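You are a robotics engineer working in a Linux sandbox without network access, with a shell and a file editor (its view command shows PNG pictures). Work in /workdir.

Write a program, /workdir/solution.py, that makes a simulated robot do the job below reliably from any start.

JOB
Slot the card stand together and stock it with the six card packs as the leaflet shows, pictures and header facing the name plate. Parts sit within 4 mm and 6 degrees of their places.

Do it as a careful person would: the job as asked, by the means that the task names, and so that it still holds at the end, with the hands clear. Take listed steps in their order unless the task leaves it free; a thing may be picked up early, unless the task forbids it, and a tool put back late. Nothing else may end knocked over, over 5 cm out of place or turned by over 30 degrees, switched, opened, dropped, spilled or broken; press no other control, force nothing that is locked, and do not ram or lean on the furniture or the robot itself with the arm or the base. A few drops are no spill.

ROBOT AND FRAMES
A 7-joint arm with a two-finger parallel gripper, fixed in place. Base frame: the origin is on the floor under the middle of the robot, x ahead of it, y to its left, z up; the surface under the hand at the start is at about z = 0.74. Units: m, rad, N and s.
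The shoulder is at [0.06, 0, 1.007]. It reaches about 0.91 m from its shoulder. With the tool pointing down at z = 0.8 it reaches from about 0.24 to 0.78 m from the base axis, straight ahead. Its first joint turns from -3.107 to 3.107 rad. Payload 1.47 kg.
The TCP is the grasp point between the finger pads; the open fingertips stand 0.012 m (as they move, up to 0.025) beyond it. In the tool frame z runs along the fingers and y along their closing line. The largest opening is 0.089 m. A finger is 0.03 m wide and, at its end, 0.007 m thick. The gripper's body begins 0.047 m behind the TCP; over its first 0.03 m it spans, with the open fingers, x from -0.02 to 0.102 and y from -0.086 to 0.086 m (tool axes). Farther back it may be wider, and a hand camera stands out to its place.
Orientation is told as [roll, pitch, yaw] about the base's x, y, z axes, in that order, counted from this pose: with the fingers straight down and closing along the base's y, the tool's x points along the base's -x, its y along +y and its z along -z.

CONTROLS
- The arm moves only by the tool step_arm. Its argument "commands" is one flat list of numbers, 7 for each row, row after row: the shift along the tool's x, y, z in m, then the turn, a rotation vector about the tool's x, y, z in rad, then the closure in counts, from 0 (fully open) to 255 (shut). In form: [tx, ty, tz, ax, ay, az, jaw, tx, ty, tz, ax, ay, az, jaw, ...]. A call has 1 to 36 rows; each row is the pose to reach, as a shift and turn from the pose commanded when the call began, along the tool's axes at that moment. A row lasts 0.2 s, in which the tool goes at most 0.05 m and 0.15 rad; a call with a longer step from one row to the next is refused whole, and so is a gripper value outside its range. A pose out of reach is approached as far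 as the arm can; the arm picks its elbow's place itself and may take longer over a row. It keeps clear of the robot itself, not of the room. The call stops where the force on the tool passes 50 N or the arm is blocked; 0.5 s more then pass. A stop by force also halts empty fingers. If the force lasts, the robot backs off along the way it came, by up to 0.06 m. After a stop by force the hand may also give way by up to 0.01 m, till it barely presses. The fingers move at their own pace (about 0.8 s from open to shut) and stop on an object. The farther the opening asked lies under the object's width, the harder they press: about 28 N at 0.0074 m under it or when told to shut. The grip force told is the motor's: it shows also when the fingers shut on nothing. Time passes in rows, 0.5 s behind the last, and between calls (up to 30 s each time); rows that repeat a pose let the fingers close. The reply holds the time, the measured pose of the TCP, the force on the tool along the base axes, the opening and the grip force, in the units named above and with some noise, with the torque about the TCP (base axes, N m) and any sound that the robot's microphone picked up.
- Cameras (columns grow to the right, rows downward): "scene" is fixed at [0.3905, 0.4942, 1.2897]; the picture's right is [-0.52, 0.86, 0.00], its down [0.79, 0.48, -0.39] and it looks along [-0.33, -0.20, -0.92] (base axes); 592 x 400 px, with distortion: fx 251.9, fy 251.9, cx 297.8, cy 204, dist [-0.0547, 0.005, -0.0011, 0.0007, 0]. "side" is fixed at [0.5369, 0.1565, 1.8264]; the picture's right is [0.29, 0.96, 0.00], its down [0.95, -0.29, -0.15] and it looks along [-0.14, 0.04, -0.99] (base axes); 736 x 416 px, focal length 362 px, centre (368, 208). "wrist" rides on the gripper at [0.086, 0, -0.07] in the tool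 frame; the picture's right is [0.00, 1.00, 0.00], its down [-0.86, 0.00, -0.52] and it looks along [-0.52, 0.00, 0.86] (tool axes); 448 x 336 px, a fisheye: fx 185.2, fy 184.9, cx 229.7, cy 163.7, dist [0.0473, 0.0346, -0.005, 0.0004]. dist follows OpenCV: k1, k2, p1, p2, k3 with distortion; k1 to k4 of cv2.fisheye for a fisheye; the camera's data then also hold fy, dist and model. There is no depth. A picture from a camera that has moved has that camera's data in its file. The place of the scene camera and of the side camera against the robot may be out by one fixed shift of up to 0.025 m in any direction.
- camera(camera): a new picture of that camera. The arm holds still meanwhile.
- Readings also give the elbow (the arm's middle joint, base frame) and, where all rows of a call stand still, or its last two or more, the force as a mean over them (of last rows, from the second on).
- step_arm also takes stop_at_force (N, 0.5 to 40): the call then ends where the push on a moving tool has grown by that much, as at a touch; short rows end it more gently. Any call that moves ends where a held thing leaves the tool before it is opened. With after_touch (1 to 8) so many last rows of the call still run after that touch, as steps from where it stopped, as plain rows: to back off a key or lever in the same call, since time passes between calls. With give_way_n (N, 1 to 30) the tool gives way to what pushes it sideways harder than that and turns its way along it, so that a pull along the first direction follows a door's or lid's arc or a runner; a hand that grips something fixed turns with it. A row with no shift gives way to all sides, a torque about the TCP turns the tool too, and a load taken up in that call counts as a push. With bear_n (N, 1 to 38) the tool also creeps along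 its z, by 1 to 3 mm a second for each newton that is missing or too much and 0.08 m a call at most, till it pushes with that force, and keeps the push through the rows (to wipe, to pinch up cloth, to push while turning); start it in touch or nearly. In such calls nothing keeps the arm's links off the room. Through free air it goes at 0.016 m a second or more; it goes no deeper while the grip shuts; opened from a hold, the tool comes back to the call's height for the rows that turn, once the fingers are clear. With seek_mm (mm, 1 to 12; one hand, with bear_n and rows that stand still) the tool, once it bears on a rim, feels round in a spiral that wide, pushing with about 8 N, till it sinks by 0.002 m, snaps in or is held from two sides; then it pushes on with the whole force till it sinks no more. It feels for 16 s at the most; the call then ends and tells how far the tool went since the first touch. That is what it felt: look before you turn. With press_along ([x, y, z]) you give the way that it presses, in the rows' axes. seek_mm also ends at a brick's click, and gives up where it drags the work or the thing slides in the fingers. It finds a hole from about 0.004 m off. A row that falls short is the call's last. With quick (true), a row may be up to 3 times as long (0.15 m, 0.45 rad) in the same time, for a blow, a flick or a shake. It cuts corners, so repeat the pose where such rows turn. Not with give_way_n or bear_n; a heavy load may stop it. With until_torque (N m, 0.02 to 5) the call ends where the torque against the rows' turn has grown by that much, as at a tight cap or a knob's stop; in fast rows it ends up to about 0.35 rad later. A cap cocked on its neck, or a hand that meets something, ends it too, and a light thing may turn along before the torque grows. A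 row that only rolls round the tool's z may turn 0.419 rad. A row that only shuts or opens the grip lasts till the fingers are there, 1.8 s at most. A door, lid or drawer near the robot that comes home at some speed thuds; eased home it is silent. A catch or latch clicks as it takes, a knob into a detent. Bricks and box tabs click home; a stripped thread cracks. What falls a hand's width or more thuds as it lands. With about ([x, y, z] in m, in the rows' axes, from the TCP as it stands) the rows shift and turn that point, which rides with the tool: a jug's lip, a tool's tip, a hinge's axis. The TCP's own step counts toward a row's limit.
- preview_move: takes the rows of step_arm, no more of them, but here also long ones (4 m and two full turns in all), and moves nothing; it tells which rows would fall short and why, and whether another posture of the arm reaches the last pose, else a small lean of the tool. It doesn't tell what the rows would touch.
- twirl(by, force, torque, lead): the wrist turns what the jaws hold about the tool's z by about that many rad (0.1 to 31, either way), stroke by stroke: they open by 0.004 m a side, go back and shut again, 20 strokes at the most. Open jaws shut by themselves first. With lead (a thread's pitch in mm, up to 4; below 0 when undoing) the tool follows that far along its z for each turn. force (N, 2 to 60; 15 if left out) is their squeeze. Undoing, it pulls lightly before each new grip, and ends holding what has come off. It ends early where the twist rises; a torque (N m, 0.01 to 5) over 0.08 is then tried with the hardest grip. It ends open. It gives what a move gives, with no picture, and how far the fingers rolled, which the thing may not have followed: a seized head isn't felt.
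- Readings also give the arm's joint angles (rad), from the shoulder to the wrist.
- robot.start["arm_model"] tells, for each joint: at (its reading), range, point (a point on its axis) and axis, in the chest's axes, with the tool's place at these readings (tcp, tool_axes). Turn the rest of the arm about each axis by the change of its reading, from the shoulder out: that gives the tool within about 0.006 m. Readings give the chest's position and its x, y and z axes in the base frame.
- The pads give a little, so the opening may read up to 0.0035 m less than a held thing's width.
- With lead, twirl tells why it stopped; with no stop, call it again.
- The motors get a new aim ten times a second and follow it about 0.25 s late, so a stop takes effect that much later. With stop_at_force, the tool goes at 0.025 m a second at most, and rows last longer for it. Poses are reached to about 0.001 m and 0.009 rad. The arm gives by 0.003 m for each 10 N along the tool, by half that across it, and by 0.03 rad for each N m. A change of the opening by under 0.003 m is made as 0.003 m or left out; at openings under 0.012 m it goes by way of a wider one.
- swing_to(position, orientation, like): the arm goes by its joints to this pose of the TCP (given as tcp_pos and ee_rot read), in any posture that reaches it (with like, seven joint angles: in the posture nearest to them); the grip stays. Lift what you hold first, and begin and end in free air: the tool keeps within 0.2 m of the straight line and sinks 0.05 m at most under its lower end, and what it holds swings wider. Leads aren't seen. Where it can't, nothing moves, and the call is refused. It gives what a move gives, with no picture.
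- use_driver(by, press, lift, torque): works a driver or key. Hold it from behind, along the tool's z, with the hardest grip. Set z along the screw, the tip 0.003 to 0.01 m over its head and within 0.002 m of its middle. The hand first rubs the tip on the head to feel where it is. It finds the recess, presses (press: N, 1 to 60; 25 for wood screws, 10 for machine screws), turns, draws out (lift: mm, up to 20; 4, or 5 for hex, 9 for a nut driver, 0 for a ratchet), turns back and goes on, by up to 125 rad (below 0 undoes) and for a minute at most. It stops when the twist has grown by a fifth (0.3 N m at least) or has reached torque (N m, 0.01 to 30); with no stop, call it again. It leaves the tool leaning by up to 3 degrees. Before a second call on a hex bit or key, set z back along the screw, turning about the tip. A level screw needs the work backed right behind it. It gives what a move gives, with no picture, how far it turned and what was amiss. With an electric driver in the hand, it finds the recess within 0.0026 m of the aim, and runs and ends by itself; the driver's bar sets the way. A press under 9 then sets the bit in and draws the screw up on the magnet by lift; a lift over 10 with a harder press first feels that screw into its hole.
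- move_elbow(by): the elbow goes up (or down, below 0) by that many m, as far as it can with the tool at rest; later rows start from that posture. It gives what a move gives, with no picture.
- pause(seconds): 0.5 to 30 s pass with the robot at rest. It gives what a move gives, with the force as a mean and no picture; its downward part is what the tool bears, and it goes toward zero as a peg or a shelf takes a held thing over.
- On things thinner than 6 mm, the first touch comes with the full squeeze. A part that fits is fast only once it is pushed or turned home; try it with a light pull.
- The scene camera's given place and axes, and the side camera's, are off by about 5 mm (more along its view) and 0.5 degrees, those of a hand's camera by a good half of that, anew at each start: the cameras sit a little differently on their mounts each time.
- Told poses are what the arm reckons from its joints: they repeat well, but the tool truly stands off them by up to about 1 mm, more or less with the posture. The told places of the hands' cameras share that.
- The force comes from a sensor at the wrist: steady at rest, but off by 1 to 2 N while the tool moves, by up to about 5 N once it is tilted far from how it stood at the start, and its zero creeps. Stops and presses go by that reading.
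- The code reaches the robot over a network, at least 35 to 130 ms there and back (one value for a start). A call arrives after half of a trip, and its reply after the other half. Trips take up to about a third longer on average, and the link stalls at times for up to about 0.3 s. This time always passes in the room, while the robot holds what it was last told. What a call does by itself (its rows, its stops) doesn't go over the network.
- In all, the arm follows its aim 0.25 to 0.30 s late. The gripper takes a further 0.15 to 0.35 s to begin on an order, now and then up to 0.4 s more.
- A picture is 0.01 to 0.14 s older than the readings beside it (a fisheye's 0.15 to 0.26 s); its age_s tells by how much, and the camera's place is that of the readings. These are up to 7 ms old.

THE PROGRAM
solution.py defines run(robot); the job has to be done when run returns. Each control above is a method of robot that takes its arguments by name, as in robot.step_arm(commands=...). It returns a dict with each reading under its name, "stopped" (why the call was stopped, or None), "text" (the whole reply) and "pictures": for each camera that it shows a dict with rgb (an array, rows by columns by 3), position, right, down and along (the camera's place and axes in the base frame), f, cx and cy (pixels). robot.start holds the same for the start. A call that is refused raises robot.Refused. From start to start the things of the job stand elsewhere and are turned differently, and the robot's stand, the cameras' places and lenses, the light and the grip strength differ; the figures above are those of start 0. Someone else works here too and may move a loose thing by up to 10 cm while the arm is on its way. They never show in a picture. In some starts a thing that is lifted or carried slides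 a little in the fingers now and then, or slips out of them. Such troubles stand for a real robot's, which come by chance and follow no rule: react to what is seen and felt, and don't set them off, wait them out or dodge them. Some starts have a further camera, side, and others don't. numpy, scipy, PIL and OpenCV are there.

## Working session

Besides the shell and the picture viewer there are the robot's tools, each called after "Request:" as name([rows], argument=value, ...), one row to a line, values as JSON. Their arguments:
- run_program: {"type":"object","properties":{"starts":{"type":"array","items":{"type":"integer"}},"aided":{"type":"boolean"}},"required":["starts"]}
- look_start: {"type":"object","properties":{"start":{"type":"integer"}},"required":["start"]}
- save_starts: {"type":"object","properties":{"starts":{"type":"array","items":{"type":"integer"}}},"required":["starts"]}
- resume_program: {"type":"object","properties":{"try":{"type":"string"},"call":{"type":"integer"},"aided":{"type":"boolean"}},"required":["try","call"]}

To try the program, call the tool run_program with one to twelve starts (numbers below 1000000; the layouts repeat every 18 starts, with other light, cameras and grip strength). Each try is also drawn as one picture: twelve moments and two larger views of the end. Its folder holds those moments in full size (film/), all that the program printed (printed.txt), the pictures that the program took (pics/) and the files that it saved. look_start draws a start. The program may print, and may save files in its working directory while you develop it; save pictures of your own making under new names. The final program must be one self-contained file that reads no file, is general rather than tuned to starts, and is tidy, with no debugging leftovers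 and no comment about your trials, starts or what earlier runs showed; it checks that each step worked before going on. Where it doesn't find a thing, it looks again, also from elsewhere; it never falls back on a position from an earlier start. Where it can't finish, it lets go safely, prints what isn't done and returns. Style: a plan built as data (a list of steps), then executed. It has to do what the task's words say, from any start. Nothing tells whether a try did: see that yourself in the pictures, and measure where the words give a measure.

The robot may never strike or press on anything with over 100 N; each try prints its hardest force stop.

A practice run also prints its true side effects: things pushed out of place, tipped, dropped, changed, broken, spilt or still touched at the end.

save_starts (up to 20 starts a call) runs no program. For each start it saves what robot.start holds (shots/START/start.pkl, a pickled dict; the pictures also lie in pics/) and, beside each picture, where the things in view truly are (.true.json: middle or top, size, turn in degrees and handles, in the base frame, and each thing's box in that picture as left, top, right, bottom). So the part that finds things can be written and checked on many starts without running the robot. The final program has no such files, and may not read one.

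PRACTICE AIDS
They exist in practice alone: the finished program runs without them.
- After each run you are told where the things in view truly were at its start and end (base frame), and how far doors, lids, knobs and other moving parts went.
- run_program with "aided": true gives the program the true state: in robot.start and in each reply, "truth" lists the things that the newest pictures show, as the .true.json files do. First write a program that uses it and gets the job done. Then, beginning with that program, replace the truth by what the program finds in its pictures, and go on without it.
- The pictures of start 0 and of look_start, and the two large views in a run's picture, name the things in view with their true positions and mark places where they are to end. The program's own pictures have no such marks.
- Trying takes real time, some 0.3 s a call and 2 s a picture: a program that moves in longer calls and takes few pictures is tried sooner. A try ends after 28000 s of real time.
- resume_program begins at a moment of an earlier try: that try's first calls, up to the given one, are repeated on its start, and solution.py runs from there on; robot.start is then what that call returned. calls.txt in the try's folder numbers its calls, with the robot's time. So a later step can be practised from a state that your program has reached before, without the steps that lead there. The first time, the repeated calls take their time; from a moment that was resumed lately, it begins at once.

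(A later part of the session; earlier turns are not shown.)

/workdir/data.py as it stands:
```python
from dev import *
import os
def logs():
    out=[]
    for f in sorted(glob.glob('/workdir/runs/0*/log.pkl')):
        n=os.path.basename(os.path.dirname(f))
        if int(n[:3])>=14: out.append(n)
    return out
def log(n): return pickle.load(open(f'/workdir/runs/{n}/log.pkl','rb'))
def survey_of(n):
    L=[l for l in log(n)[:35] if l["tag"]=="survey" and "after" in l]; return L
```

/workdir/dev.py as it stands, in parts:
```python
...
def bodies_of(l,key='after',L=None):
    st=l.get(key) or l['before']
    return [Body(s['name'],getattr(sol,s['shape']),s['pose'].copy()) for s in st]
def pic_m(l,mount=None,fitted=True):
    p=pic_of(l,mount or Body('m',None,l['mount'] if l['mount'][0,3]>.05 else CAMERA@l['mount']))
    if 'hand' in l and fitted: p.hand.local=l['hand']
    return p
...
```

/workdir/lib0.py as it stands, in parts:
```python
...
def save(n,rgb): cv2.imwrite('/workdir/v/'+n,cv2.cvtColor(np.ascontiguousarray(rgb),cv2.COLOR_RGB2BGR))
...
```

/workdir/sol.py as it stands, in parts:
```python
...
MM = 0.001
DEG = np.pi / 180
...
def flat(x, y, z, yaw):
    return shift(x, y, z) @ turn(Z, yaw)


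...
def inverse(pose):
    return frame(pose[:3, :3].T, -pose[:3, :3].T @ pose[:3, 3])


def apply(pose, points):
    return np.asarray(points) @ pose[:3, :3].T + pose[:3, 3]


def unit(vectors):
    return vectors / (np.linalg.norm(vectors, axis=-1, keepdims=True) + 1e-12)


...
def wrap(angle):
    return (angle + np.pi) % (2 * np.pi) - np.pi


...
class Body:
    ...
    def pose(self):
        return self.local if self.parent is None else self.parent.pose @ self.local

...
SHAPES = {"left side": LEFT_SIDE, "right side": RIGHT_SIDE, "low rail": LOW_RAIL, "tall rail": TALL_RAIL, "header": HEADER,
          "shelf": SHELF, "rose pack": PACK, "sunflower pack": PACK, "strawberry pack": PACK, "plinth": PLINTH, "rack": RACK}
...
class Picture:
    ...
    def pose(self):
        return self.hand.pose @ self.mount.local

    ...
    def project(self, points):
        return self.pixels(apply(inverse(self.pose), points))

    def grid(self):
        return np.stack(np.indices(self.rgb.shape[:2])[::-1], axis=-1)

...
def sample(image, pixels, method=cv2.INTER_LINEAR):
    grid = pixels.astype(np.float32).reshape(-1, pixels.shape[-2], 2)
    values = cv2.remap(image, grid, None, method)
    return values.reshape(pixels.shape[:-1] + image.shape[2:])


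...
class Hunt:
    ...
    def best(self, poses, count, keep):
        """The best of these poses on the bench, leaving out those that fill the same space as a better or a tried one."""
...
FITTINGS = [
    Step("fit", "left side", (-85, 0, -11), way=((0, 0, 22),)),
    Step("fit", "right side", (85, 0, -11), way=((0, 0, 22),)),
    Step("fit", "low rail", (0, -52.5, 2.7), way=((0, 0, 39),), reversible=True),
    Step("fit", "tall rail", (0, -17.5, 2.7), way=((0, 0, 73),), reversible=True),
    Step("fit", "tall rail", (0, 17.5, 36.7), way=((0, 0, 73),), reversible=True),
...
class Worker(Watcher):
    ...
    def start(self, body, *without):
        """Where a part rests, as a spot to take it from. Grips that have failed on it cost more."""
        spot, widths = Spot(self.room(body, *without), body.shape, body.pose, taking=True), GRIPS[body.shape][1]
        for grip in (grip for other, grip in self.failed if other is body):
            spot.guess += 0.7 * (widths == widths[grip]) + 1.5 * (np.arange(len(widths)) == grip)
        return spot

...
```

Request:
run_program(starts=[38,43,44,50,52,53,40,54,46,45], aided=true)

```text
start 38: the program ran to its end; ended at 767 s after 356 calls; force stops 0; side effects: none; picture: runs/024_start38/film.png
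truly, at the start (base frame, m): stand plinth middle [0.53, 0.276, 0.755], turned -45.0 degrees; stepped side middle [0.365, 0.464, 0.824], turned -135.0 degrees; stepped side middle [0.409, 0.508, 0.824], turned -135.0 degrees; low rail middle [0.269, 0.368, 0.771], turned -45.0 degrees; tall rail middle [0.301, 0.4, 0.788], turned -45.0 degrees; tall rail middle [0.332, 0.431, 0.788], turned -45.0 degrees; header panel middle [0.445, 0.544, 0.814], turned -45.0 degrees; divided shelf middle [0.764, 0.156, 0.772], turned -45.0 degrees; strawberry card pack middle [0.758, -0.031, 0.784], turned 110.0 degrees; strawberry card pack middle [0.731, -0.146, 0.75], turned -157.0 degrees; divided shelf middle [0.802, 0.035, 0.772], turned 145.0 degrees; sunflower card pack middle [0.887, 0.194, 0.784], turned -26.0 degrees; sunflower card pack middle [0.632, -0.038, 0.784], turned -79.0 degrees; divided shelf middle [0.629, 0.375, 0.772], turned -45.0 degrees; rose card pack middle [0.672, 0.148, 0.784], turned -42.0 degrees; rose card pack middle [0.692, 0.035, 0.784], turned 120.0 degrees
truly, at the end (base frame, m): stand plinth middle [0.531, 0.276, 0.755], turned -45.0 degrees; stepped side middle [0.474, 0.334, 0.825], turned -45.0 degrees; stepped side middle [0.589, 0.219, 0.825], turned -45.0 degrees; low rail middle [0.494, 0.239, 0.786], turned -45.0 degrees; tall rail middle [0.519, 0.264, 0.803], turned 135.0 degrees; tall rail middle [0.544, 0.289, 0.837], turned 135.0 degrees; header panel middle [0.568, 0.314, 0.897], turned -45.0 degrees; divided shelf middle [0.556, 0.302, 0.864], turned -45.0 degrees; strawberry card pack middle [0.537, 0.22, 0.813], turned -45.0 degrees; strawberry card pack middle [0.474, 0.281, 0.813], turned -45.0 degrees; divided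 shelf middle [0.507, 0.253, 0.796], turned 135.0 degrees; sunflower card pack middle [0.5, 0.307, 0.847], turned -44.0 degrees; sunflower card pack middle [0.562, 0.246, 0.847], turned -45.0 degrees; divided shelf middle [0.532, 0.277, 0.83], turned 135.0 degrees; rose card pack middle [0.525, 0.332, 0.881], turned -45.0 degrees; rose card pack middle [0.587, 0.27, 0.881], turned -45.0 degrees
The stand is built and stocked.
move sunflower pack aside w20 lean 45>45; move strawberry pack aside w76 lean 2>0; move strawberry pack aside w76 lean 28>62 | worst 2.4

start 43: the program ran to its end; ended at 1054 s after 471 calls; force stops 0; side effects: none; picture: runs/024_start43/film.png
truly, at the start (base frame, m): stand plinth middle [0.486, 0.253, 0.755], turned -41.0 degrees; stepped side middle [0.39, 0.484, 0.824], turned -137.0 degrees; stepped side middle [0.435, 0.527, 0.824], turned -137.0 degrees; low rail middle [0.291, 0.39, 0.771], turned -47.0 degrees; tall rail middle [0.323, 0.421, 0.788], turned -47.0 degrees; tall rail middle [0.356, 0.452, 0.788], turned -47.0 degrees; header panel middle [0.472, 0.562, 0.814], turned -47.0 degrees; divided shelf middle [0.78, 0.165, 0.772], turned -47.0 degrees; strawberry card pack middle [0.863, 0.063, 0.784], turned 7.0 degrees; strawberry card pack middle [0.634, 0.015, 0.784], turned -52.0 degrees; divided shelf middle [0.91, 0.187, 0.772], turned -93.0 degrees; sunflower card pack middle [0.696, 0.067, 0.784], turned 43.0 degrees; sunflower card pack middle [0.676, 0.145, 0.784], turned -143.0 degrees; divided shelf middle [0.604, 0.38, 0.772], turned 91.0 degrees; rose card pack middle [0.685, -0.096, 0.784], turned 124.0 degrees; rose card pack middle [0.741, -0.053, 0.784], turned 55.0 degrees
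truly, at the end (base frame, m): stand plinth middle [0.486, 0.253, 0.755], turned -41.0 degrees; stepped side middle [0.425, 0.307, 0.825], turned -41.0 degrees; stepped side middle [0.547, 0.2, 0.825], turned -41.0 degrees; low rail middle [0.451, 0.214, 0.786], turned 138.0 degrees; tall rail middle [0.498, 0.267, 0.837], turned 139.0 degrees; tall rail middle [0.475, 0.24, 0.803], turned 139.0 degrees; header panel middle [0.521, 0.293, 0.897], turned -42.0 degrees; divided shelf middle [0.509, 0.28, 0.864], turned -42.0 degrees; strawberry card pack middle [0.496, 0.198, 0.813], turned -41.0 degrees; strawberry card pack middle [0.43, 0.256, 0.813], turned -41.0 degrees; divided shelf middle [0.463, 0.228, 0.796], turned -41.0 degrees; sunflower card pack middle [0.453, 0.282, 0.847], turned -41.0 degrees; sunflower card pack middle [0.519, 0.225, 0.847], turned -41.0 degrees; divided shelf middle [0.487, 0.254, 0.83], turned -41.0 degrees; rose card pack middle [0.477, 0.308, 0.881], turned -41.0 degrees; rose card pack middle [0.542, 0.251, 0.881], turned -41.0 degrees
The stand is built and stocked.
t160 #21 TROUBLE the part slipped out of the fingers low rail z0.906; lose low rail; move tall rail aside w5 lean 0>0; move low rail aside w38 lean 26>64; move shelf aside w4 lean 45>45; move strawberry pack aside w20 lean 25>25; t745 #89 TROUBLE the part slipped out of the fingers strawberry pack z0.906; lose strawberry pack; move strawberry pack aside w76 lean 64>25; move strawberry pack aside w20 lean 55>35; read turned strawberry pack; move strawberry pack aside w20 lean 55>35; t894 #103 TROUBLE the part slipped out of the fingers strawberry pack z0.890; lose strawberry pack; move strawberry pack aside w20 lean 35>55; move strawberry pack aside w20 lean 35>55 |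 worst 2.0

start 44: the program ran to its end; ended at 706 s after 346 calls; force stops 0; side effects: none; picture: runs/024_start44/film.png
truly, at the start (base frame, m): stand plinth middle [0.448, 0.146, 0.755], turned 78.0 degrees; stepped side middle [0.33, 0.358, 0.824], turned -135.0 degrees; stepped side middle [0.374, 0.402, 0.824], turned -135.0 degrees; low rail middle [0.233, 0.262, 0.771], turned -45.0 degrees; tall rail middle [0.265, 0.293, 0.788], turned -45.0 degrees; tall rail middle [0.297, 0.325, 0.788], turned -45.0 degrees; header panel middle [0.41, 0.438, 0.814], turned -45.0 degrees; divided shelf middle [0.728, 0.049, 0.772], turned -45.0 degrees; strawberry card pack middle [0.804, -0.071, 0.784], turned 41.0 degrees; strawberry card pack middle [0.766, -0.183, 0.753], turned 75.0 degrees; divided shelf middle [0.861, 0.091, 0.772], turned -148.0 degrees; sunflower card pack middle [0.718, -0.039, 0.784], turned -42.0 degrees; sunflower card pack middle [0.577, -0.03, 0.784], turned 32.0 degrees; divided shelf middle [0.594, 0.269, 0.772], turned -45.0 degrees; rose card pack middle [0.636, 0.042, 0.784], turned -42.0 degrees; rose card pack middle [0.653, -0.088, 0.784], turned 95.0 degrees
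truly, at the end (base frame, m): stand plinth middle [0.448, 0.146, 0.755], turned 78.0 degrees; stepped side middle [0.431, 0.067, 0.825], turned 78.0 degrees; stepped side middle [0.465, 0.225, 0.825], turned 78.0 degrees; low rail middle [0.5, 0.135, 0.786], turned -102.0 degrees; tall rail middle [0.465, 0.142, 0.803], turned 78.0 degrees; tall rail middle [0.431, 0.15, 0.837], turned -102.0 degrees; header panel middle [0.397, 0.157, 0.897], turned 78.0 degrees; divided shelf middle [0.413, 0.154, 0.864], turned 78.0 degrees; strawberry card pack middle [0.493, 0.181, 0.813], turned 77.0 degrees; strawberry card pack middle [0.472, 0.095, 0.813], turned 78.0 degrees; divided shelf middle [0.481, 0.138, 0.796], turned 78.0 degrees; sunflower card pack middle [0.458, 0.188, 0.847], turned 78.0 degrees; sunflower card pack middle [0.44, 0.103, 0.847], turned 78.0 degrees; divided shelf middle [0.448, 0.147, 0.83], turned -102.0 degrees; rose card pack middle [0.405, 0.111, 0.881], turned 78.0 degrees; rose card pack middle [0.424, 0.196, 0.881], turned 78.0 degrees
The stand is built and stocked.
review shelf redo []; move shelf aside w29 lean 35>35; lose shelf; t357 #50 TROUBLE the shelf is not where it was None z0.832; move strawberry pack aside w76 lean 52>35; read turned strawberry pack; move strawberry pack aside w76 lean 35>55 | worst 2.2

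start 50: the program ran to its end; ended at 635 s after 303 calls; force stops 0; side effects: none; picture: runs/024_start50/film.png
truly, at the start (base frame, m): stand plinth middle [0.544, 0.152, 0.755], turned -32.0 degrees; stepped side middle [0.392, 0.38, 0.824], turned -134.0 degrees; stepped side middle [0.435, 0.425, 0.824], turned -134.0 degrees; low rail middle [0.297, 0.282, 0.771], turned -44.0 degrees; tall rail middle [0.328, 0.314, 0.788], turned -44.0 degrees; tall rail middle [0.36, 0.347, 0.788], turned -44.0 degrees; header panel middle [0.47, 0.462, 0.814], turned -44.0 degrees; divided shelf middle [0.796, 0.08, 0.772], turned -44.0 degrees; strawberry card pack middle [0.66, 0.024, 0.784], turned -41.0 degrees; strawberry card pack middle [0.698, -0.102, 0.784], turned -48.0 degrees; divided shelf middle [0.916, 0.113, 0.772], turned -32.0 degrees; sunflower card pack middle [0.657, -0.115, 0.784], turned 137.0 degrees; sunflower card pack middle [0.615, -0.023, 0.784], turned -48.0 degrees; divided shelf middle [0.658, 0.296, 0.772], turned -44.0 degrees; rose card pack middle [0.726, 0.057, 0.784], turned 97.0 degrees; rose card pack middle [0.781, -0.048, 0.784], turned -51.0 degrees
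truly, at the end (base frame, m): stand plinth middle [0.544, 0.152, 0.755], turned -32.0 degrees; stepped side middle [0.476, 0.195, 0.825], turned -32.0 degrees; stepped side middle [0.613, 0.11, 0.825], turned -32.0 degrees; low rail middle [0.517, 0.108, 0.786], turned 148.0 degrees; tall rail middle [0.535, 0.138, 0.803], turned -32.0 degrees; tall rail middle [0.554, 0.168, 0.837], turned 148.0 degrees; header panel middle [0.572, 0.197, 0.897], turned -32.0 degrees; divided shelf middle [0.545, 0.152, 0.83], turned -32.0 degrees; strawberry card pack middle [0.49, 0.145, 0.813], turned -31.0 degrees; strawberry card pack middle [0.563, 0.1, 0.813], turned -31.0 degrees; divided shelf middle [0.563, 0.182, 0.864], turned -32.0 degrees; sunflower card pack middle [0.582, 0.13, 0.847], turned -32.0 degrees; sunflower card pack middle [0.507, 0.175, 0.847], turned -32.0 degrees; divided shelf middle [0.527, 0.123, 0.796], turned 148.0 degrees; rose card pack middle [0.527, 0.205, 0.881], turned -32.0 degrees; rose card pack middle [0.601, 0.16, 0.881], turned -32.0 degrees
The stand is built and stocked.
move shelf aside w29 lean 62>62 | worst 1.7

start 52: the program ran to its end; ended at 829 s after 383 calls; force stops 0; side effects: none; picture: runs/024_start52/film.png
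truly, at the start (base frame, m): stand plinth middle [0.524, -0.015, 0.755], turned -90.0 degrees; stepped side middle [0.543, 0.235, 0.824], turned 180.0 degrees; stepped side middle [0.605, 0.234, 0.824], turned 180.0 degrees; low rail middle [0.406, 0.236, 0.771], turned -90.0 degrees; tall rail middle [0.451, 0.235, 0.788], turned -90.0 degrees; tall rail middle [0.496, 0.235, 0.788], turned -90.0 degrees; header panel middle [0.656, 0.234, 0.814], turned -90.0 degrees; divided shelf middle [0.614, -0.297, 0.772], turned 89.0 degrees; strawberry card pack middle [0.471, -0.237, 0.784], turned 95.0 degrees; strawberry card pack middle [0.42, -0.453, 0.75], turned -10.0 degrees; divided shelf middle [0.667, -0.266, 0.772], turned -90.0 degrees; sunflower card pack middle [0.541, -0.292, 0.784], turned -159.0 degrees; sunflower card pack middle [0.38, -0.296, 0.784], turned 103.0 degrees; divided shelf middle [0.664, -0.016, 0.772], turned -90.0 degrees; rose card pack middle [0.425, -0.257, 0.784], turned 95.0 degrees; rose card pack middle [0.551, -0.456, 0.75], turned -172.0 degrees
truly, at the end (base frame, m): stand plinth middle [0.525, -0.015, 0.755], turned -90.0 degrees; stepped side middle [0.526, 0.066, 0.825], turned -90.0 degrees; stepped side middle [0.524, -0.096, 0.825], turned -90.0 degrees; low rail middle [0.473, -0.015, 0.786], turned 90.0 degrees; tall rail middle [0.508, -0.015, 0.803], turned 90.0 degrees; tall rail middle [0.543, -0.015, 0.837], turned 90.0 degrees; header panel middle [0.577, -0.015, 0.897], turned -90.0 degrees; divided shelf middle [0.526, -0.014, 0.83], turned -90.0 degrees; strawberry card pack middle [0.49, 0.028, 0.813], turned -90.0 degrees; strawberry card pack middle [0.491, -0.058, 0.813], turned -91.0 degrees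; divided shelf middle [0.56, -0.015, 0.864], turned -90.0 degrees; sunflower card pack middle [0.525, -0.059, 0.847], turned -91.0 degrees; sunflower card pack middle [0.526, 0.027, 0.847], turned -90.0 degrees; divided shelf middle [0.491, -0.014, 0.796], turned 90.0 degrees; rose card pack middle [0.561, 0.028, 0.881], turned -90.0 degrees; rose card pack middle [0.56, -0.058, 0.881], turned -90.0 degrees
The stand is built and stocked.
move rose pack aside w76 lean 15>15; move rose pack aside w76 lean 35>55; move strawberry pack aside w76 lean 30>60; read turned strawberry pack; move strawberry pack aside w20 lean 0>0; move strawberry pack aside w20 lean 35>55 | worst 1.9

start 53: the program ran to its end; ended at 616 s after 309 calls; force stops 0; side effects: none; picture: runs/024_start53/film.png
truly, at the start (base frame, m): stand plinth middle [0.554, 0.123, 0.755], turned 143.0 degrees; stepped side middle [0.393, 0.348, 0.824], turned -133.0 degrees; stepped side middle [0.436, 0.393, 0.824], turned -133.0 degrees; low rail middle [0.3, 0.249, 0.771], turned -43.0 degrees; tall rail middle [0.331, 0.282, 0.788], turned -43.0 degrees; tall rail middle [0.361, 0.315, 0.788], turned -43.0 degrees; header panel middle [0.471, 0.431, 0.814], turned -43.0 degrees; divided shelf middle [0.801, 0.051, 0.772], turned -43.0 degrees; strawberry card pack middle [0.684, -0.015, 0.784], turned -128.0 degrees; strawberry card pack middle [0.79, -0.157, 0.784], turned -145.0 degrees; divided shelf middle [0.926, 0.04, 0.772], turned 116.0 degrees; sunflower card pack middle [0.766, -0.02, 0.784], turned -12.0 degrees; sunflower card pack middle [0.62, -0.053, 0.784], turned -47.0 degrees; divided shelf middle [0.634, 0.251, 0.772], turned 133.0 degrees; rose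 card pack middle [0.762, -0.117, 0.784], turned -137.0 degrees; rose card pack middle [0.68, -0.111, 0.784], turned 30.0 degrees
truly, at the end (base frame, m): stand plinth middle [0.554, 0.123, 0.755], turned 143.0 degrees; stepped side middle [0.619, 0.074, 0.825], turned 143.0 degrees; stepped side middle [0.49, 0.172, 0.825], turned 143.0 degrees; low rail middle [0.586, 0.164, 0.786], turned -37.0 degrees; tall rail middle [0.564, 0.136, 0.803], turned -37.0 degrees; tall rail middle [0.543, 0.109, 0.837], turned -37.0 degrees; header panel middle [0.522, 0.081, 0.897], turned 143.0 degrees; divided shelf middle [0.575, 0.15, 0.796], turned 143.0 degrees; strawberry card pack middle [0.541, 0.177, 0.813], turned 143.0 degrees; strawberry card pack middle [0.61, 0.125, 0.813], turned 143.0 degrees; divided shelf middle [0.533, 0.094, 0.864], turned -37.0 degrees; sunflower card pack middle [0.52, 0.15, 0.847], turned 143.0 degrees; sunflower card pack middle [0.589, 0.097, 0.847], turned 143.0 degrees; divided shelf middle [0.554, 0.122, 0.83], turned 143.0 degrees; rose card pack middle [0.498, 0.121, 0.881], turned 143.0 degrees; rose card pack middle [0.568, 0.069, 0.881], turned 143.0 degrees
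The stand is built and stocked.
move shelf aside w4 lean 45>45 | worst 1.8

start 40: the program ran to its end; ended at 792 s after 384 calls; force stops 0; side effects: none; picture: runs/024_start40/film.png
truly, at the start (base frame, m): stand plinth middle [0.495, 0.265, 0.755], turned 56.0 degrees; stepped side middle [0.368, 0.431, 0.824], turned -135.0 degrees; stepped side middle [0.412, 0.475, 0.824], turned -135.0 degrees; low rail middle [0.272, 0.335, 0.771], turned -45.0 degrees; tall rail middle [0.304, 0.366, 0.788], turned -45.0 degrees; tall rail middle [0.336, 0.398, 0.788], turned -45.0 degrees; header panel middle [0.448, 0.512, 0.814], turned -45.0 degrees; divided shelf middle [0.768, 0.124, 0.772], turned -45.0 degrees; strawberry card pack middle [0.63, 0.07, 0.784], turned -42.0 degrees; strawberry card pack middle [0.632, -0.038, 0.784], turned -115.0 degrees; divided shelf middle [0.881, 0.161, 0.772], turned 17.0 degrees; sunflower card pack middle [0.757, 0.035, 0.784], turned -42.0 degrees; sunflower card pack middle [0.757, -0.036, 0.784], turned 126.0 degrees; divided shelf middle [0.679, 0.247, 0.772], turned 44.0 degrees; rose card pack middle [0.676, 0.116, 0.784], turned -42.0 degrees; rose card pack middle [0.722, -0.096, 0.784], turned -129.0 degrees
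truly, at the end (base frame, m): stand plinth middle [0.495, 0.265, 0.755], turned 56.0 degrees; stepped side middle [0.449, 0.199, 0.825], turned 55.0 degrees; stepped side middle [0.541, 0.332, 0.825], turned 55.0 degrees; low rail middle [0.538, 0.236, 0.786], turned -125.0 degrees; tall rail middle [0.509, 0.256, 0.803], turned -124.0 degrees; tall rail middle [0.48, 0.276, 0.837], turned -124.0 degrees; header panel middle [0.451, 0.295, 0.897], turned 56.0 degrees; divided shelf middle [0.495, 0.267, 0.83], turned 56.0 degrees; strawberry card pack middle [0.548, 0.281, 0.813], turned 55.0 degrees; strawberry card pack middle [0.498, 0.21, 0.813], turned 55.0 degrees; divided shelf middle [0.523, 0.246, 0.796], turned 56.0 degrees; sunflower card pack middle [0.471, 0.23, 0.847], turned 55.0 degrees; sunflower card pack middle [0.52, 0.302, 0.847], turned 55.0 degrees; divided shelf middle [0.466, 0.287, 0.864], turned -124.0 degrees; rose card pack middle [0.442, 0.25, 0.881], turned 55.0 degrees; rose card pack middle [0.491, 0.321, 0.881], turned 55.0 degrees
The stand is built and stocked.
t299 #42 TROUBLE the part slipped out of the fingers shelf z0.962; lose shelf; move shelf aside w29 lean 35>35; lose shelf; t369 #51 TROUBLE the shelf is not where it was None z0.833; move shelf aside w29 lean 35>35; t525 #69 TROUBLE the part slipped out of the fingers rose pack z1.084; lose rose pack; read turned rose pack; move rose pack aside w20 lean 0>0; move rose pack aside w20 lean 28>62 | worst 2.4

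start 54: the program ran to its end; ended at 695 s after 332 calls; force stops 0; side effects: none; picture: runs/024_start54/film.png
truly, at the start (base frame, m): stand plinth middle [0.458, 0.323, 0.755], turned 149.0 degrees; stepped side middle [0.274, 0.508, 0.824], turned -135.0 degrees; stepped side middle [0.318, 0.552, 0.824], turned -135.0 degrees; low rail middle [0.178, 0.411, 0.771], turned -45.0 degrees; tall rail middle [0.21, 0.443, 0.788], turned -45.0 degrees; tall rail middle [0.241, 0.475, 0.788], turned -45.0 degrees; header panel middle [0.354, 0.589, 0.814], turned -45.0 degrees; divided shelf middle [0.675, 0.202, 0.772], turned -45.0 degrees; strawberry card pack middle [0.537, 0.148, 0.784], turned -42.0 degrees; strawberry card pack middle [0.574, 0.021, 0.784], turned -49.0 degrees; divided shelf middle [0.807, 0.273, 0.772], turned 7.0 degrees; sunflower card pack middle [0.665, 0.114, 0.784], turned -42.0 degrees; sunflower card pack middle [0.653, 0.047, 0.784], turned -71.0 degrees; divided shelf middle [0.539, 0.421, 0.772], turned -45.0 degrees; rose card pack middle [0.583, 0.195, 0.784], turned -42.0 degrees; rose card pack middle [0.581, -0.047, 0.784], turned -58.0 degrees
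truly, at the end (base frame, m): stand plinth middle [0.458, 0.323, 0.755], turned 149.0 degrees; stepped side middle [0.527, 0.281, 0.825], turned 149.0 degrees; stepped side middle [0.388, 0.364, 0.825], turned 149.0 degrees; low rail middle [0.485, 0.368, 0.786], turned 149.0 degrees; tall rail middle [0.467, 0.337, 0.803], turned -31.0 degrees; tall rail middle [0.449, 0.307, 0.837], turned -31.0 degrees; header panel middle [0.431, 0.277, 0.897], turned 149.0 degrees; divided shelf middle [0.439, 0.292, 0.864], turned 149.0 degrees; strawberry card pack middle [0.513, 0.33, 0.813], turned 149.0 degrees; strawberry card pack middle [0.438, 0.375, 0.813], turned 149.0 degrees; divided shelf middle [0.475, 0.353, 0.796], turned -31.0 degrees; sunflower card pack middle [0.494, 0.301, 0.847], turned 149.0 degrees; sunflower card pack middle [0.421, 0.346, 0.847], turned 149.0 degrees; divided shelf middle [0.457, 0.322, 0.83], turned -31.0 degrees; rose card pack middle [0.403, 0.316, 0.881], turned 149.0 degrees; rose card pack middle [0.477, 0.27, 0.881], turned 149.0 degrees
The stand is built and stocked.
move shelf aside w29 lean 25>25; move rose pack aside w20 lean 0>0 | worst 2.2

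start 46: the program ran to its end; ended at 624 s after 297 calls; force stops 0; side effects: none; picture: runs/024_start46/film.png
truly, at the start (base frame, m): stand plinth middle [0.437, 0.243, 0.755], turned -129.0 degrees; stepped side middle [0.324, 0.421, 0.824], turned -134.0 degrees; stepped side middle [0.367, 0.465, 0.824], turned -134.0 degrees; low rail middle [0.229, 0.323, 0.771], turned -44.0 degrees; tall rail middle [0.26, 0.355, 0.788], turned -44.0 degrees; tall rail middle [0.292, 0.387, 0.788], turned -44.0 degrees; header panel middle [0.403, 0.502, 0.814], turned -44.0 degrees; divided shelf middle [0.727, 0.118, 0.772], turned -44.0 degrees; strawberry card pack middle [0.598, 0.054, 0.784], turned -74.0 degrees; strawberry card pack middle [0.699, -0.126, 0.783], turned 102.0 degrees; divided shelf middle [0.869, 0.179, 0.772], turned 75.0 degrees; sunflower card pack middle [0.737, 0.026, 0.784], turned -55.0 degrees; sunflower card pack middle [0.531, -0.017, 0.784], turned -27.0 degrees; divided shelf middle [0.59, 0.335, 0.772], turned -44.0 degrees; rose card pack middle [0.635, 0.109, 0.784], turned -41.0 degrees; rose card pack middle [0.714, -0.042, 0.784], turned 102.0 degrees
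truly, at the end (base frame, m): stand plinth middle [0.438, 0.243, 0.755], turned -129.0 degrees; stepped side middle [0.49, 0.305, 0.825], turned -129.0 degrees; stepped side middle [0.387, 0.18, 0.825], turned -130.0 degrees; low rail middle [0.398, 0.276, 0.786], turned 51.0 degrees; tall rail middle [0.425, 0.254, 0.803], turned -129.0 degrees; tall rail middle [0.452, 0.231, 0.837], turned 51.0 degrees; header panel middle [0.479, 0.209, 0.897], turned -129.0 degrees; divided shelf middle [0.466, 0.221, 0.864], turned -129.0 degrees; strawberry card pack middle [0.383, 0.231, 0.813], turned -129.0 degrees; strawberry card pack middle [0.439, 0.299, 0.813], turned -129.0 degrees; divided shelf middle [0.411, 0.264, 0.796], turned 51.0 degrees; sunflower card pack middle [0.411, 0.209, 0.847], turned -129.0 degrees; sunflower card pack middle [0.465, 0.277, 0.847], turned -130.0 degrees; divided shelf middle [0.439, 0.242, 0.83], turned 51.0 degrees; rose card pack middle [0.493, 0.254, 0.881], turned -129.0 degrees; rose card pack middle [0.438, 0.187, 0.881], turned -129.0 degrees
The stand is built and stocked.
 | worst 2.0

start 45: the program ran to its end; ended at 598 s after 294 calls; force stops 0; side effects: none; picture: runs/024_start45/film.png
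truly, at the start (base frame, m): stand plinth middle [0.486, 0.257, 0.755], turned 54.0 degrees; stepped side middle [0.307, 0.453, 0.824], turned -131.0 degrees; stepped side middle [0.348, 0.5, 0.824], turned -131.0 degrees; low rail middle [0.218, 0.35, 0.771], turned -41.0 degrees; tall rail middle [0.248, 0.384, 0.788], turned -41.0 degrees; tall rail middle [0.277, 0.418, 0.788], turned -41.0 degrees; header panel middle [0.382, 0.539, 0.814], turned -41.0 degrees; divided shelf middle [0.727, 0.174, 0.772], turned -41.0 degrees; strawberry card pack middle [0.593, 0.111, 0.784], turned -38.0 degrees; strawberry card pack middle [0.676, 0.002, 0.784], turned 20.0 degrees; divided shelf middle [0.84, 0.242, 0.772], turned 23.0 degrees; sunflower card pack middle [0.723, 0.085, 0.784], turned -38.0 degrees; sunflower card pack middle [0.555, 0.049, 0.784], turned 62.0 degrees; divided shelf middle [0.565, 0.404, 0.772], turned -47.0 degrees; rose card pack middle [0.584, -0.031, 0.784], turned -49.0 degrees; rose card pack middle [0.771, 0.024, 0.784], turned -135.0 degrees
truly, at the end (base frame, m): stand plinth middle [0.486, 0.257, 0.755], turned 54.0 degrees; stepped side middle [0.438, 0.192, 0.825], turned 54.0 degrees; stepped side middle [0.534, 0.323, 0.825], turned 54.0 degrees; low rail middle [0.528, 0.226, 0.786], turned 54.0 degrees; tall rail middle [0.499, 0.247, 0.803], turned -126.0 degrees; tall rail middle [0.471, 0.268, 0.837], turned -126.0 degrees; header panel middle [0.443, 0.289, 0.897], turned 54.0 degrees; divided shelf middle [0.457, 0.279, 0.864], turned 54.0 degrees; strawberry card pack middle [0.487, 0.202, 0.813], turned 54.0 degrees; strawberry card pack middle [0.54, 0.271, 0.813], turned 53.0 degrees; divided shelf middle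 [0.514, 0.238, 0.796], turned -126.0 degrees; sunflower card pack middle [0.46, 0.223, 0.847], turned 53.0 degrees; sunflower card pack middle [0.512, 0.293, 0.847], turned 54.0 degrees; divided shelf middle [0.484, 0.257, 0.83], turned 54.0 degrees; rose card pack middle [0.432, 0.243, 0.881], turned 54.0 degrees; rose card pack middle [0.484, 0.313, 0.881], turned 53.0 degrees
The stand is built and stocked.
swung low rail -0.2 0.2 -11.7 -0.9 -2.3 0.4; move shelf aside w29 lean 35>35 | worst 2.2
```

```bash
cd /workdir; ls runs/024_start38 runs/024_start38/film; python3 - <<'E'
from data import *
L=log('024_start43')
for t in L[-1]['truth']:
    if 'pack' in t['name']: print(t); break
print(sorted({k for t in L[-1]['truth'] for k in t}))
print(start(0).keys())
E
ls shots/0/pics; head -c 1500 shots/0/pics/*wrist.true.json
```

```text
runs/024_start38:
calls.txt
detail.txt
film
film.png
log.pkl
pics
printed.txt
solution.py

runs/024_start38/film:
00_0s.png
01_29s.png
02_86s.png
03_130s.png
04_163s.png
05_215s.png
06_261s.png
07_331s.png
08_413s.png
09_515s.png
10_649s.png
11_767s.png
{'name': 'strawberry card pack', 'centre': [0.496, 0.198, 0.813], 'size': [0.076, 0.02, 0.076], 'yaw': -41.0, 'tilt': 0, 'foot_top_z': [0.775, 0.851]}
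['centre', 'foot_top_z', 'name', 'size', 'tilt', 'yaw']
dict_keys(['stopped', 'text', 't', 'tcp_pos', 'ee_rot', 'ft_force', 'wrist_torque', 'width', 'grip_force', 'joint angles', 'elbow', 'chest position', 'chest axes', 'pictures', 'arm_model'])
000_scene.json
000_scene.png
000_scene.true.json
000_side.json
000_side.png
000_side.true.json
000_wrist.json
000_wrist.png
000_wrist.true.json
{"time_s": 0.0, "things": [{"name": "stand plinth", "centre": [0.458, 0.323, 0.755], "size": [0.21, 0.15, 0.018], "yaw": 149.0, "tilt": 0, "foot_top_z": [0.746, 0.764], "box": [145, 174, 212, 246]}, {"name": "stepped side", "centre": [0.274, 0.508, 0.824], "size": [0.012, 0.13, 0.144], "yaw": -135.0, "tilt": 0, "foot_top_z": [0.752, 0.896], "box": [216, 133, 272, 225]}, {"name": "stepped side", "centre": [0.318, 0.552, 0.824], "size": [0.012, 0.13, 0.144], "yaw": -135.0, "tilt": 0, "foot_top_z": [0.752, 0.896], "box": [238, 152, 290, 240]}, {"name": "low rail", "centre": [0.178, 0.411, 0.771], "size": [0.196, 0.005, 0.038], "yaw": -45.0, "tilt": 0, "foot_top_z": [0.752, 0.79], "box": [152, 64, 228, 149]}, {"name": "tall rail", "centre": [0.21, 0.443, 0.788], "size": [0.196, 0.005, 0.072], "yaw": -45.0, "tilt": 0, "foot_top_z": [0.752, 0.824], "box": [166, 83, 251, 174]}, {"name": "tall rail", "centre": [0.241, 0.475, 0.788], "size": [0.196, 0.005, 0.072], "yaw": -45.0, "tilt": 0, "foot_top_z": [0.752, 0.824], "box": [186, 102, 273, 188]}, {"name": "header panel", "centre": [0.354, 0.589, 0.814], "size": [0.196, 0.005, 0.125], "yaw": -45.0, "tilt": 0, "foot_top_z": [0.752, 0.877], "box": [245, 157, 330, 239]}, {"name": "divided shelf", "centre": [0.675, 0.202, 0.772], "size": [0.162, 0.029, 0.053], "yaw": -45.0, "tilt": 0, "foot_top_z": [0.746, 0.799]}, {"name": "strawberry card pack", "centre":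 [0.537, 0.148, 0.784], "size": [0.076, 0.02, 0.076], "yaw": -42.0, "tilt": 0, "foo
```

View /workdir/runs/024_start43/film.png

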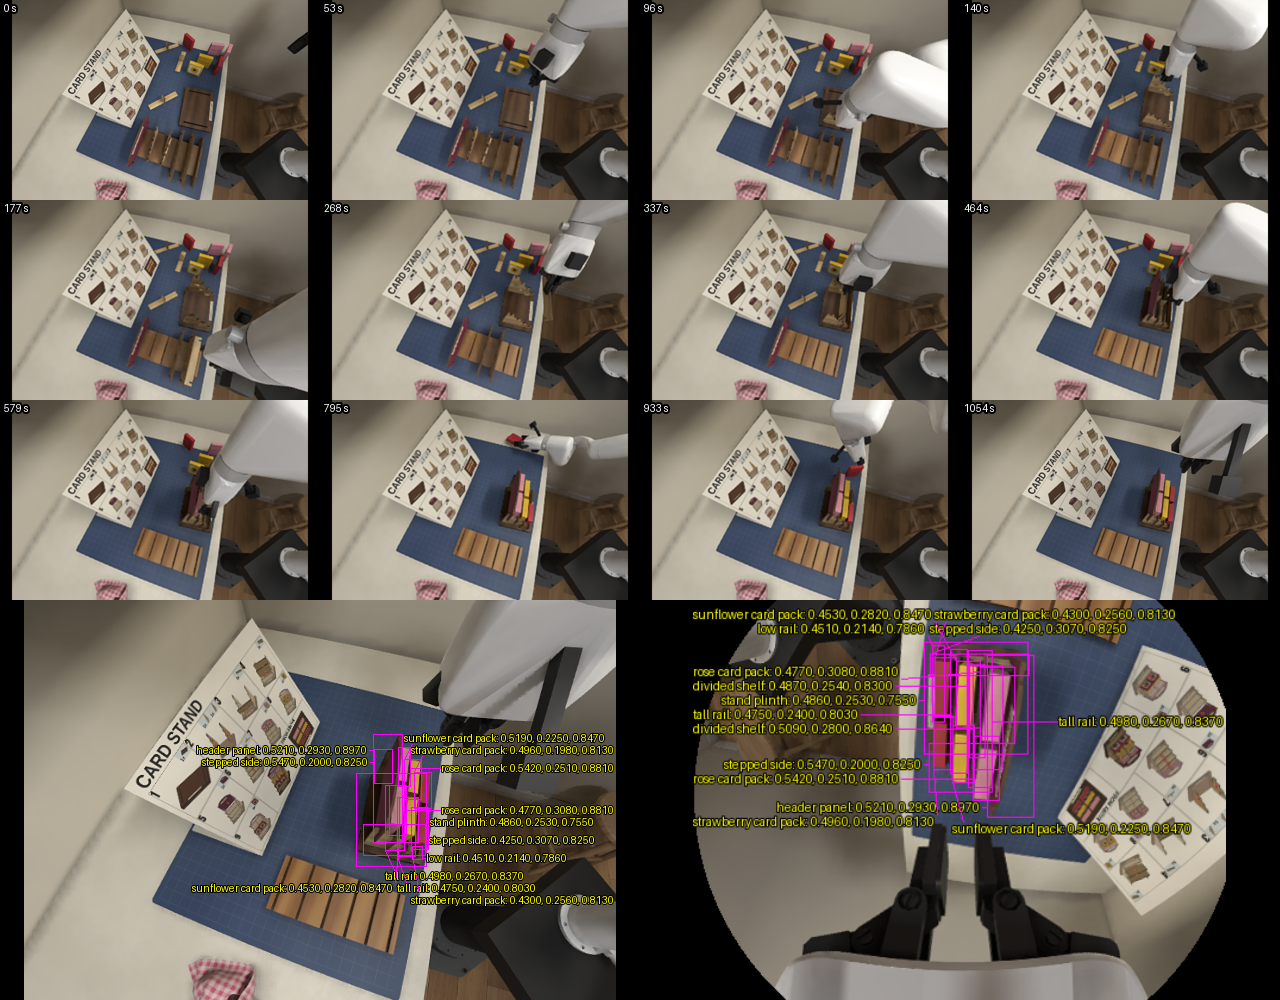

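```bash
cd /workdir && cat runs/024_start43/printed.txt | cut -c1-200; tail -3 runs/024_start43/calls.txt | cut -c1-200; ls runs/024_start43/pics | tail -4; cat > t49.py <<'E'
# true end errors from the last truth in aided logs
from data import *
def errors(T):
    pl=[t for t in T if 'plinth' in t['name']][0]; P=flat(*pl['centre'][:2],.764,pl['yaw']*DEG); out=[]
    for st in FITTINGS:
        sh=SHAPES[st.part]; lo=(sh.boxes[:,0]-sh.boxes[:,1]).min(0); hi=(sh.boxes[:,0]+sh.boxes[:,1]).max(0); want=np.array(st.place)*MM+(lo+hi)/2
        key='side' if 'side' in st.part else st.part.split(' pack')[0]
        c=[(np.linalg.norm(apply(inverse(P),t['centre'])-want),t['tilt'],abs(wrap((t['yaw']-pl['yaw'])*DEG*(1+st.reversible))/(1+st.reversible))/DEG,apply(inverse(P),t['centre'])-want) for t in T if key in t['name']]
        out.append(min(c,key=lambda c:c[0]) if c else (9,0,0,0))
    return out
if __name__=='__main__':
  for n in logs():
    if n[:3] in sys.argv[1:]:
        L=log(n); T={}
        T=max((l['truth'] for l in L[-3:]),key=len); e=errors(T)
        print(n,len(T),' '.join(f'{x[0]*1000:.1f}' for x in e),'| tilt',max(abs(x[1]) for x in e),'yaw',round(max(x[2] for x in e)))
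E
python3 t49.py 024 021
```

```text
The stand is built and stocked.
t160 #21 TROUBLE the part slipped out of the fingers low rail z0.906; lose low rail; move tall rail aside w5 lean 0>0; move low rail aside w38 lean 26>64; move shelf aside w4 lean 45>45; move strawber
469 1050.5 s step_arm
470 1053.2 s step_arm
471 1054.2 s step_arm
517_wrist.json
517_wrist.png
519_wrist.json
519_wrist.png
021_start19 16 0.7 1.3 0.4 1.2 1.1 1.0 1.4 1.5 1.7 2.2 0.5 2.1 1.5 1.5 0.8 | tilt 0 yaw 1
021_start21 16 0.9 0.7 1.2 0.6 0.9 1.3 1.8 1.5 1.2 0.6 1.9 1.3 1.8 2.1 2.1 | tilt 0 yaw 0
021_start23 16 0.4 1.0 1.4 1.0 1.3 0.5 1.3 1.5 2.0 1.1 0.9 2.1 1.0 2.3 0.1 | tilt 0 yaw 0
021_start24 16 0.8 0.9 0.3 1.0 0.3 0.3 1.1 1.1 25.9 205.7 281.4 297.0 379.5 200.9 284.0 | tilt 25 yaw 148
021_start28 16 0.4 0.8 0.4 0.7 1.1 1.0 0.9 0.5 1.3 0.5 1.5 0.7 0.7 2.2 1.4 | tilt 0 yaw 1
021_start29 16 1.5 0.7 0.3 1.1 1.1 1.0 1.3 1.5 1.8 0.4 2.4 1.2 1.2 2.4 1.6 | tilt 0 yaw 1
021_start30 16 1.2 0.5 0.6 0.5 0.7 0.6 0.6 1.5 1.9 1.5 1.6 2.6 2.3 0.8 2.1 | tilt 0 yaw 1
021_start31 16 0.6 1.0 0.9 1.2 0.5 0.4 1.5 1.5 1.0 0.9 2.7 1.6 2.5 1.3 3.1 | tilt 0 yaw 0
021_start32 16 1.1 0.2 1.0 0.4 0.8 0.6 1.0 2.1 2.1 1.1 2.9 1.0 3.4 1.4 2.9 | tilt 0 yaw 0
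021_start33 16 0.9 0.9 0.3 0.6 0.8 0.3 1.5 1.1 0.9 1.1 2.1 1.8 1.8 2.1 1.9 | tilt 0 yaw 0
024_start38 16 0.7 0.7 0.3 0.6 0.9 0.9 1.4 1.5 2.0 1.9 1.9 1.8 1.3 2.6 1.9 | tilt 0 yaw 1
024_start40 16 1.6 0.8 0.7 1.0 1.3 0.8 2.5 2.1 1.3 0.6 2.2 0.5 2.7 2.6 0.9 | tilt 0 yaw 1
024_start43 16 0.7 0.7 0.9 0.6 1.0 0.7 0.8 1.5 1.5 1.1 1.6 1.9 1.4 2.3 1.6 | tilt 0 yaw 1
024_start44 16 0.7 0.7 0.7 0.5 0.5 0.4 1.2 1.1 1.5 1.2 2.2 2.1 1.6 3.0 2.4 | tilt 0 yaw 1
024_start45 16 0.9 0.1 0.6 1.2 1.1 1.3 1.7 2.1 1.7 1.2 2.2 1.3 2.4 2.7 1.2 | tilt 0 yaw 1
024_start46 16 1.5 0.4 0.9 0.7 1.1 1.0 0.9 1.5 1.2 1.4 1.5 1.5 1.5 2.2 1.9 | tilt 0 yaw 1
024_start50 16 1.1 1.2 1.0 0.9 1.4 0.6 0.7 1.1 1.8 1.1 2.9 1.6 2.4 0.5 1.9 | tilt 0 yaw 1
024_start52 16 1.1 1.2 0.6 0.6 0.6 0.6 0.5 1.5 1.5 1.4 1.0 1.0 2.0 1.0 1.4 | tilt 0 yaw 1
024_start53 16 0.1 1.1 1.1 1.2 0.6 0.5 1.2 1.1 1.1 1.7 1.5 1.6 1.8 1.5 0.9 | tilt 0 yaw 0
024_start54 16 0.8 0.9 0.3 1.0 1.0 1.0 1.5 1.5 1.1 1.7 1.7 0.4 1.7 1.7 2.1 | tilt 0 yaw 0
```

```bash
cd /workdir && cat > t50.py <<'E'
from t49 import *
R=[]
for n in logs():
    if n[:3] in ('021','024') and n!='021_start24':
        L=log(n); T=max((l['truth'] for l in L[-3:]),key=len); R.append([x[3]*1000 for x in errors(T)])
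R=np.array(R)
for k,st in enumerate(FITTINGS): print(st.part,st.place,R[:,k].mean(0).round(1),R[:,k].std(0).round(1),np.abs(R[:,k]).max(0).round(1))
E
python3 t50.py; cat > t51.py <<'E'
# front views of the finished stand, rectified
from data import *
def front(n):
    L=log(n); best=None
    for l in L[-3:]:
        p=pic_m(l); pl=[b for b in bodies_of(l) if b.name=='plinth'][0].pose
        e=apply(inverse(pl),p.pose[:3,3])
        if best is None or e[1]<best[0]: best=(e[1],p,pl)
    _,p,pl=best; eye=p.pose[:3,3]; c=apply(pl,(0,0,.085)); z=unit(c-eye); x=unit(np.cross(z,Z)); y=np.cross(z,x)
    u,v=np.meshgrid(np.linspace(-.115,.115,380),np.linspace(-.1,.09,310)); im=sample(p.rgb,p.project(c+u[...,None]*x+v[...,None]*y),cv2.INTER_CUBIC)
    im=(np.clip(im/np.percentile(im,99.5),0,1)**.4*255).astype(np.uint8).copy(); cv2.putText(im,n,(5,20),0,.6,(0,255,255),2); return im
save('s.png',grid([front(n) for n in logs() if n[:3]==sys.argv[1]],5))
E
python3 t51.py 024
```

```text
left side (-85, 0, -11) [ 0.6  0.5 -0. ] [0.4 0.5 0. ] [1.1 1.4 0. ]
right side (85, 0, -11) [-0.4  0.  -0. ] [0.4 0.6 0. ] [1.2 1.  0. ]
low rail (0, -52.5, 2.7) [-0.   0.3  0.3] [0.5 0.4 0. ] [0.9 1.  0.3]
tall rail (0, -17.5, 2.7) [-0.   0.6  0.3] [0.4 0.3 0. ] [0.9 1.1 0.3]
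tall rail (0, 17.5, 36.7) [0.1 0.8 0.3] [0.4 0.4 0. ] [0.7 1.4 0.3]
header (0, 52.5, 70.7) [0.1 0.4 0.3] [0.4 0.5 0. ] [0.8 1.2 0.3]
shelf (0, 35, 74) [ 0.2  0.8 -0.5] [0.7 0.5 0. ] [2.  1.8 0.5]
shelf (0, 0, 40) [ 0.2  1.1 -0.5] [0.8 0.4 0. ] [1.7 1.6 0.5]
shelf (0, -35, 6) [ 0.1  1.  -0.5] [0.9 0.5 0. ] [2.  1.8 0.5]
rose pack (-42, 35, 117) [-0.9  0.2 -0. ] [0.6 0.6 0. ] [2.1 1.3 0. ]
rose pack (42, 35, 117) [ 1.7  0.1 -0. ] [0.5 0.8 0. ] [2.6 2.  0. ]
sunflower pack (-42, 0, 83) [-1.2  0.  -0. ] [0.7 0.8 0. ] [2.1 1.6 0. ]
sunflower pack (42, 0, 83) [ 1.7  0.  -0. ] [0.6 0.8 0. ] [2.7 2.  0. ]
strawberry pack (-42, -35, 49) [-1.5  0.5 -0. ] [0.7 1.  0. ] [2.9 1.9 0. ]
strawberry pack (42, -35, 49) [ 1.5 -0.  -0. ] [0.6 0.9 0. ] [2.6 1.8 0. ]
```

View /workdir/v/s.png

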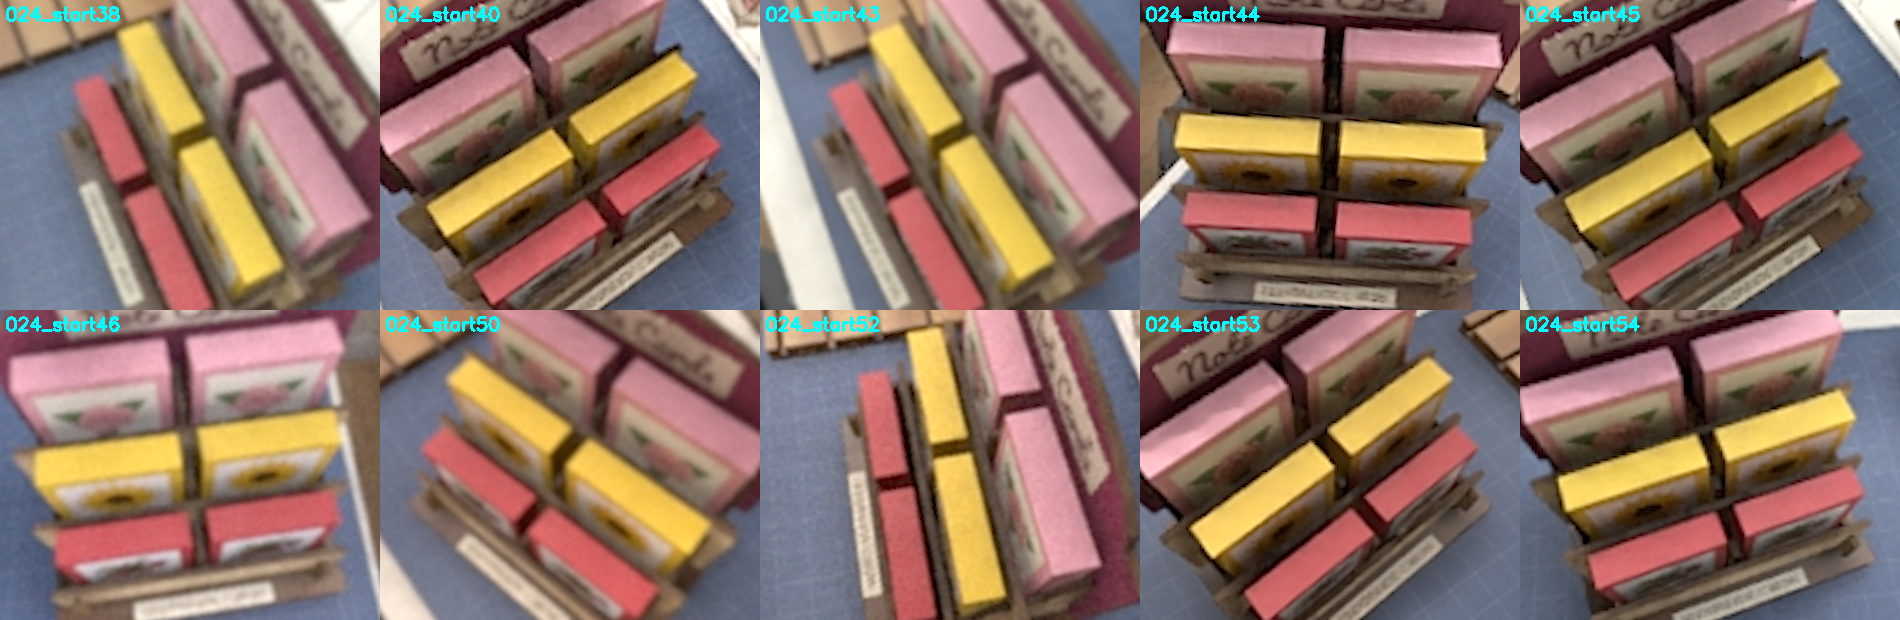

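```bash
cd /workdir && ls start0/pics v | head -60; cat start0/pics/000_side.json | head -c 1500; echo; ls runs | head -30; ls pics | head
```

```text
start0/pics:
000_scene.json
000_scene.png
000_side.json
000_side.png
000_wrist.json
000_wrist.png

v:
all.txt
l.png
lay.png
s.png
sc0.png
sc1.png
{"position": [0.5369, 0.1565, 1.8264], "right": [0.294, 0.9558, 0.0], "down": [0.9456, -0.2908, -0.1459], "along": [-0.1394, 0.0429, -0.9893], "f": 362.5, "cx": 368.0, "cy": 208.0, "age_s": 0.081}
002_start1
003_start3
004_start3
006_start3
007_start3
008_start3
009_start2
010_start5
011_start5
012_start5
013_start5
014_start11
015_start0
015_start2
015_start4
015_start8
016_start0
017_start0
017_start1
017_start10
017_start14
017_start16
017_start7
018_start10
018_start7
019_start10
019_start16
019_start2
019_start7
020_start0
```

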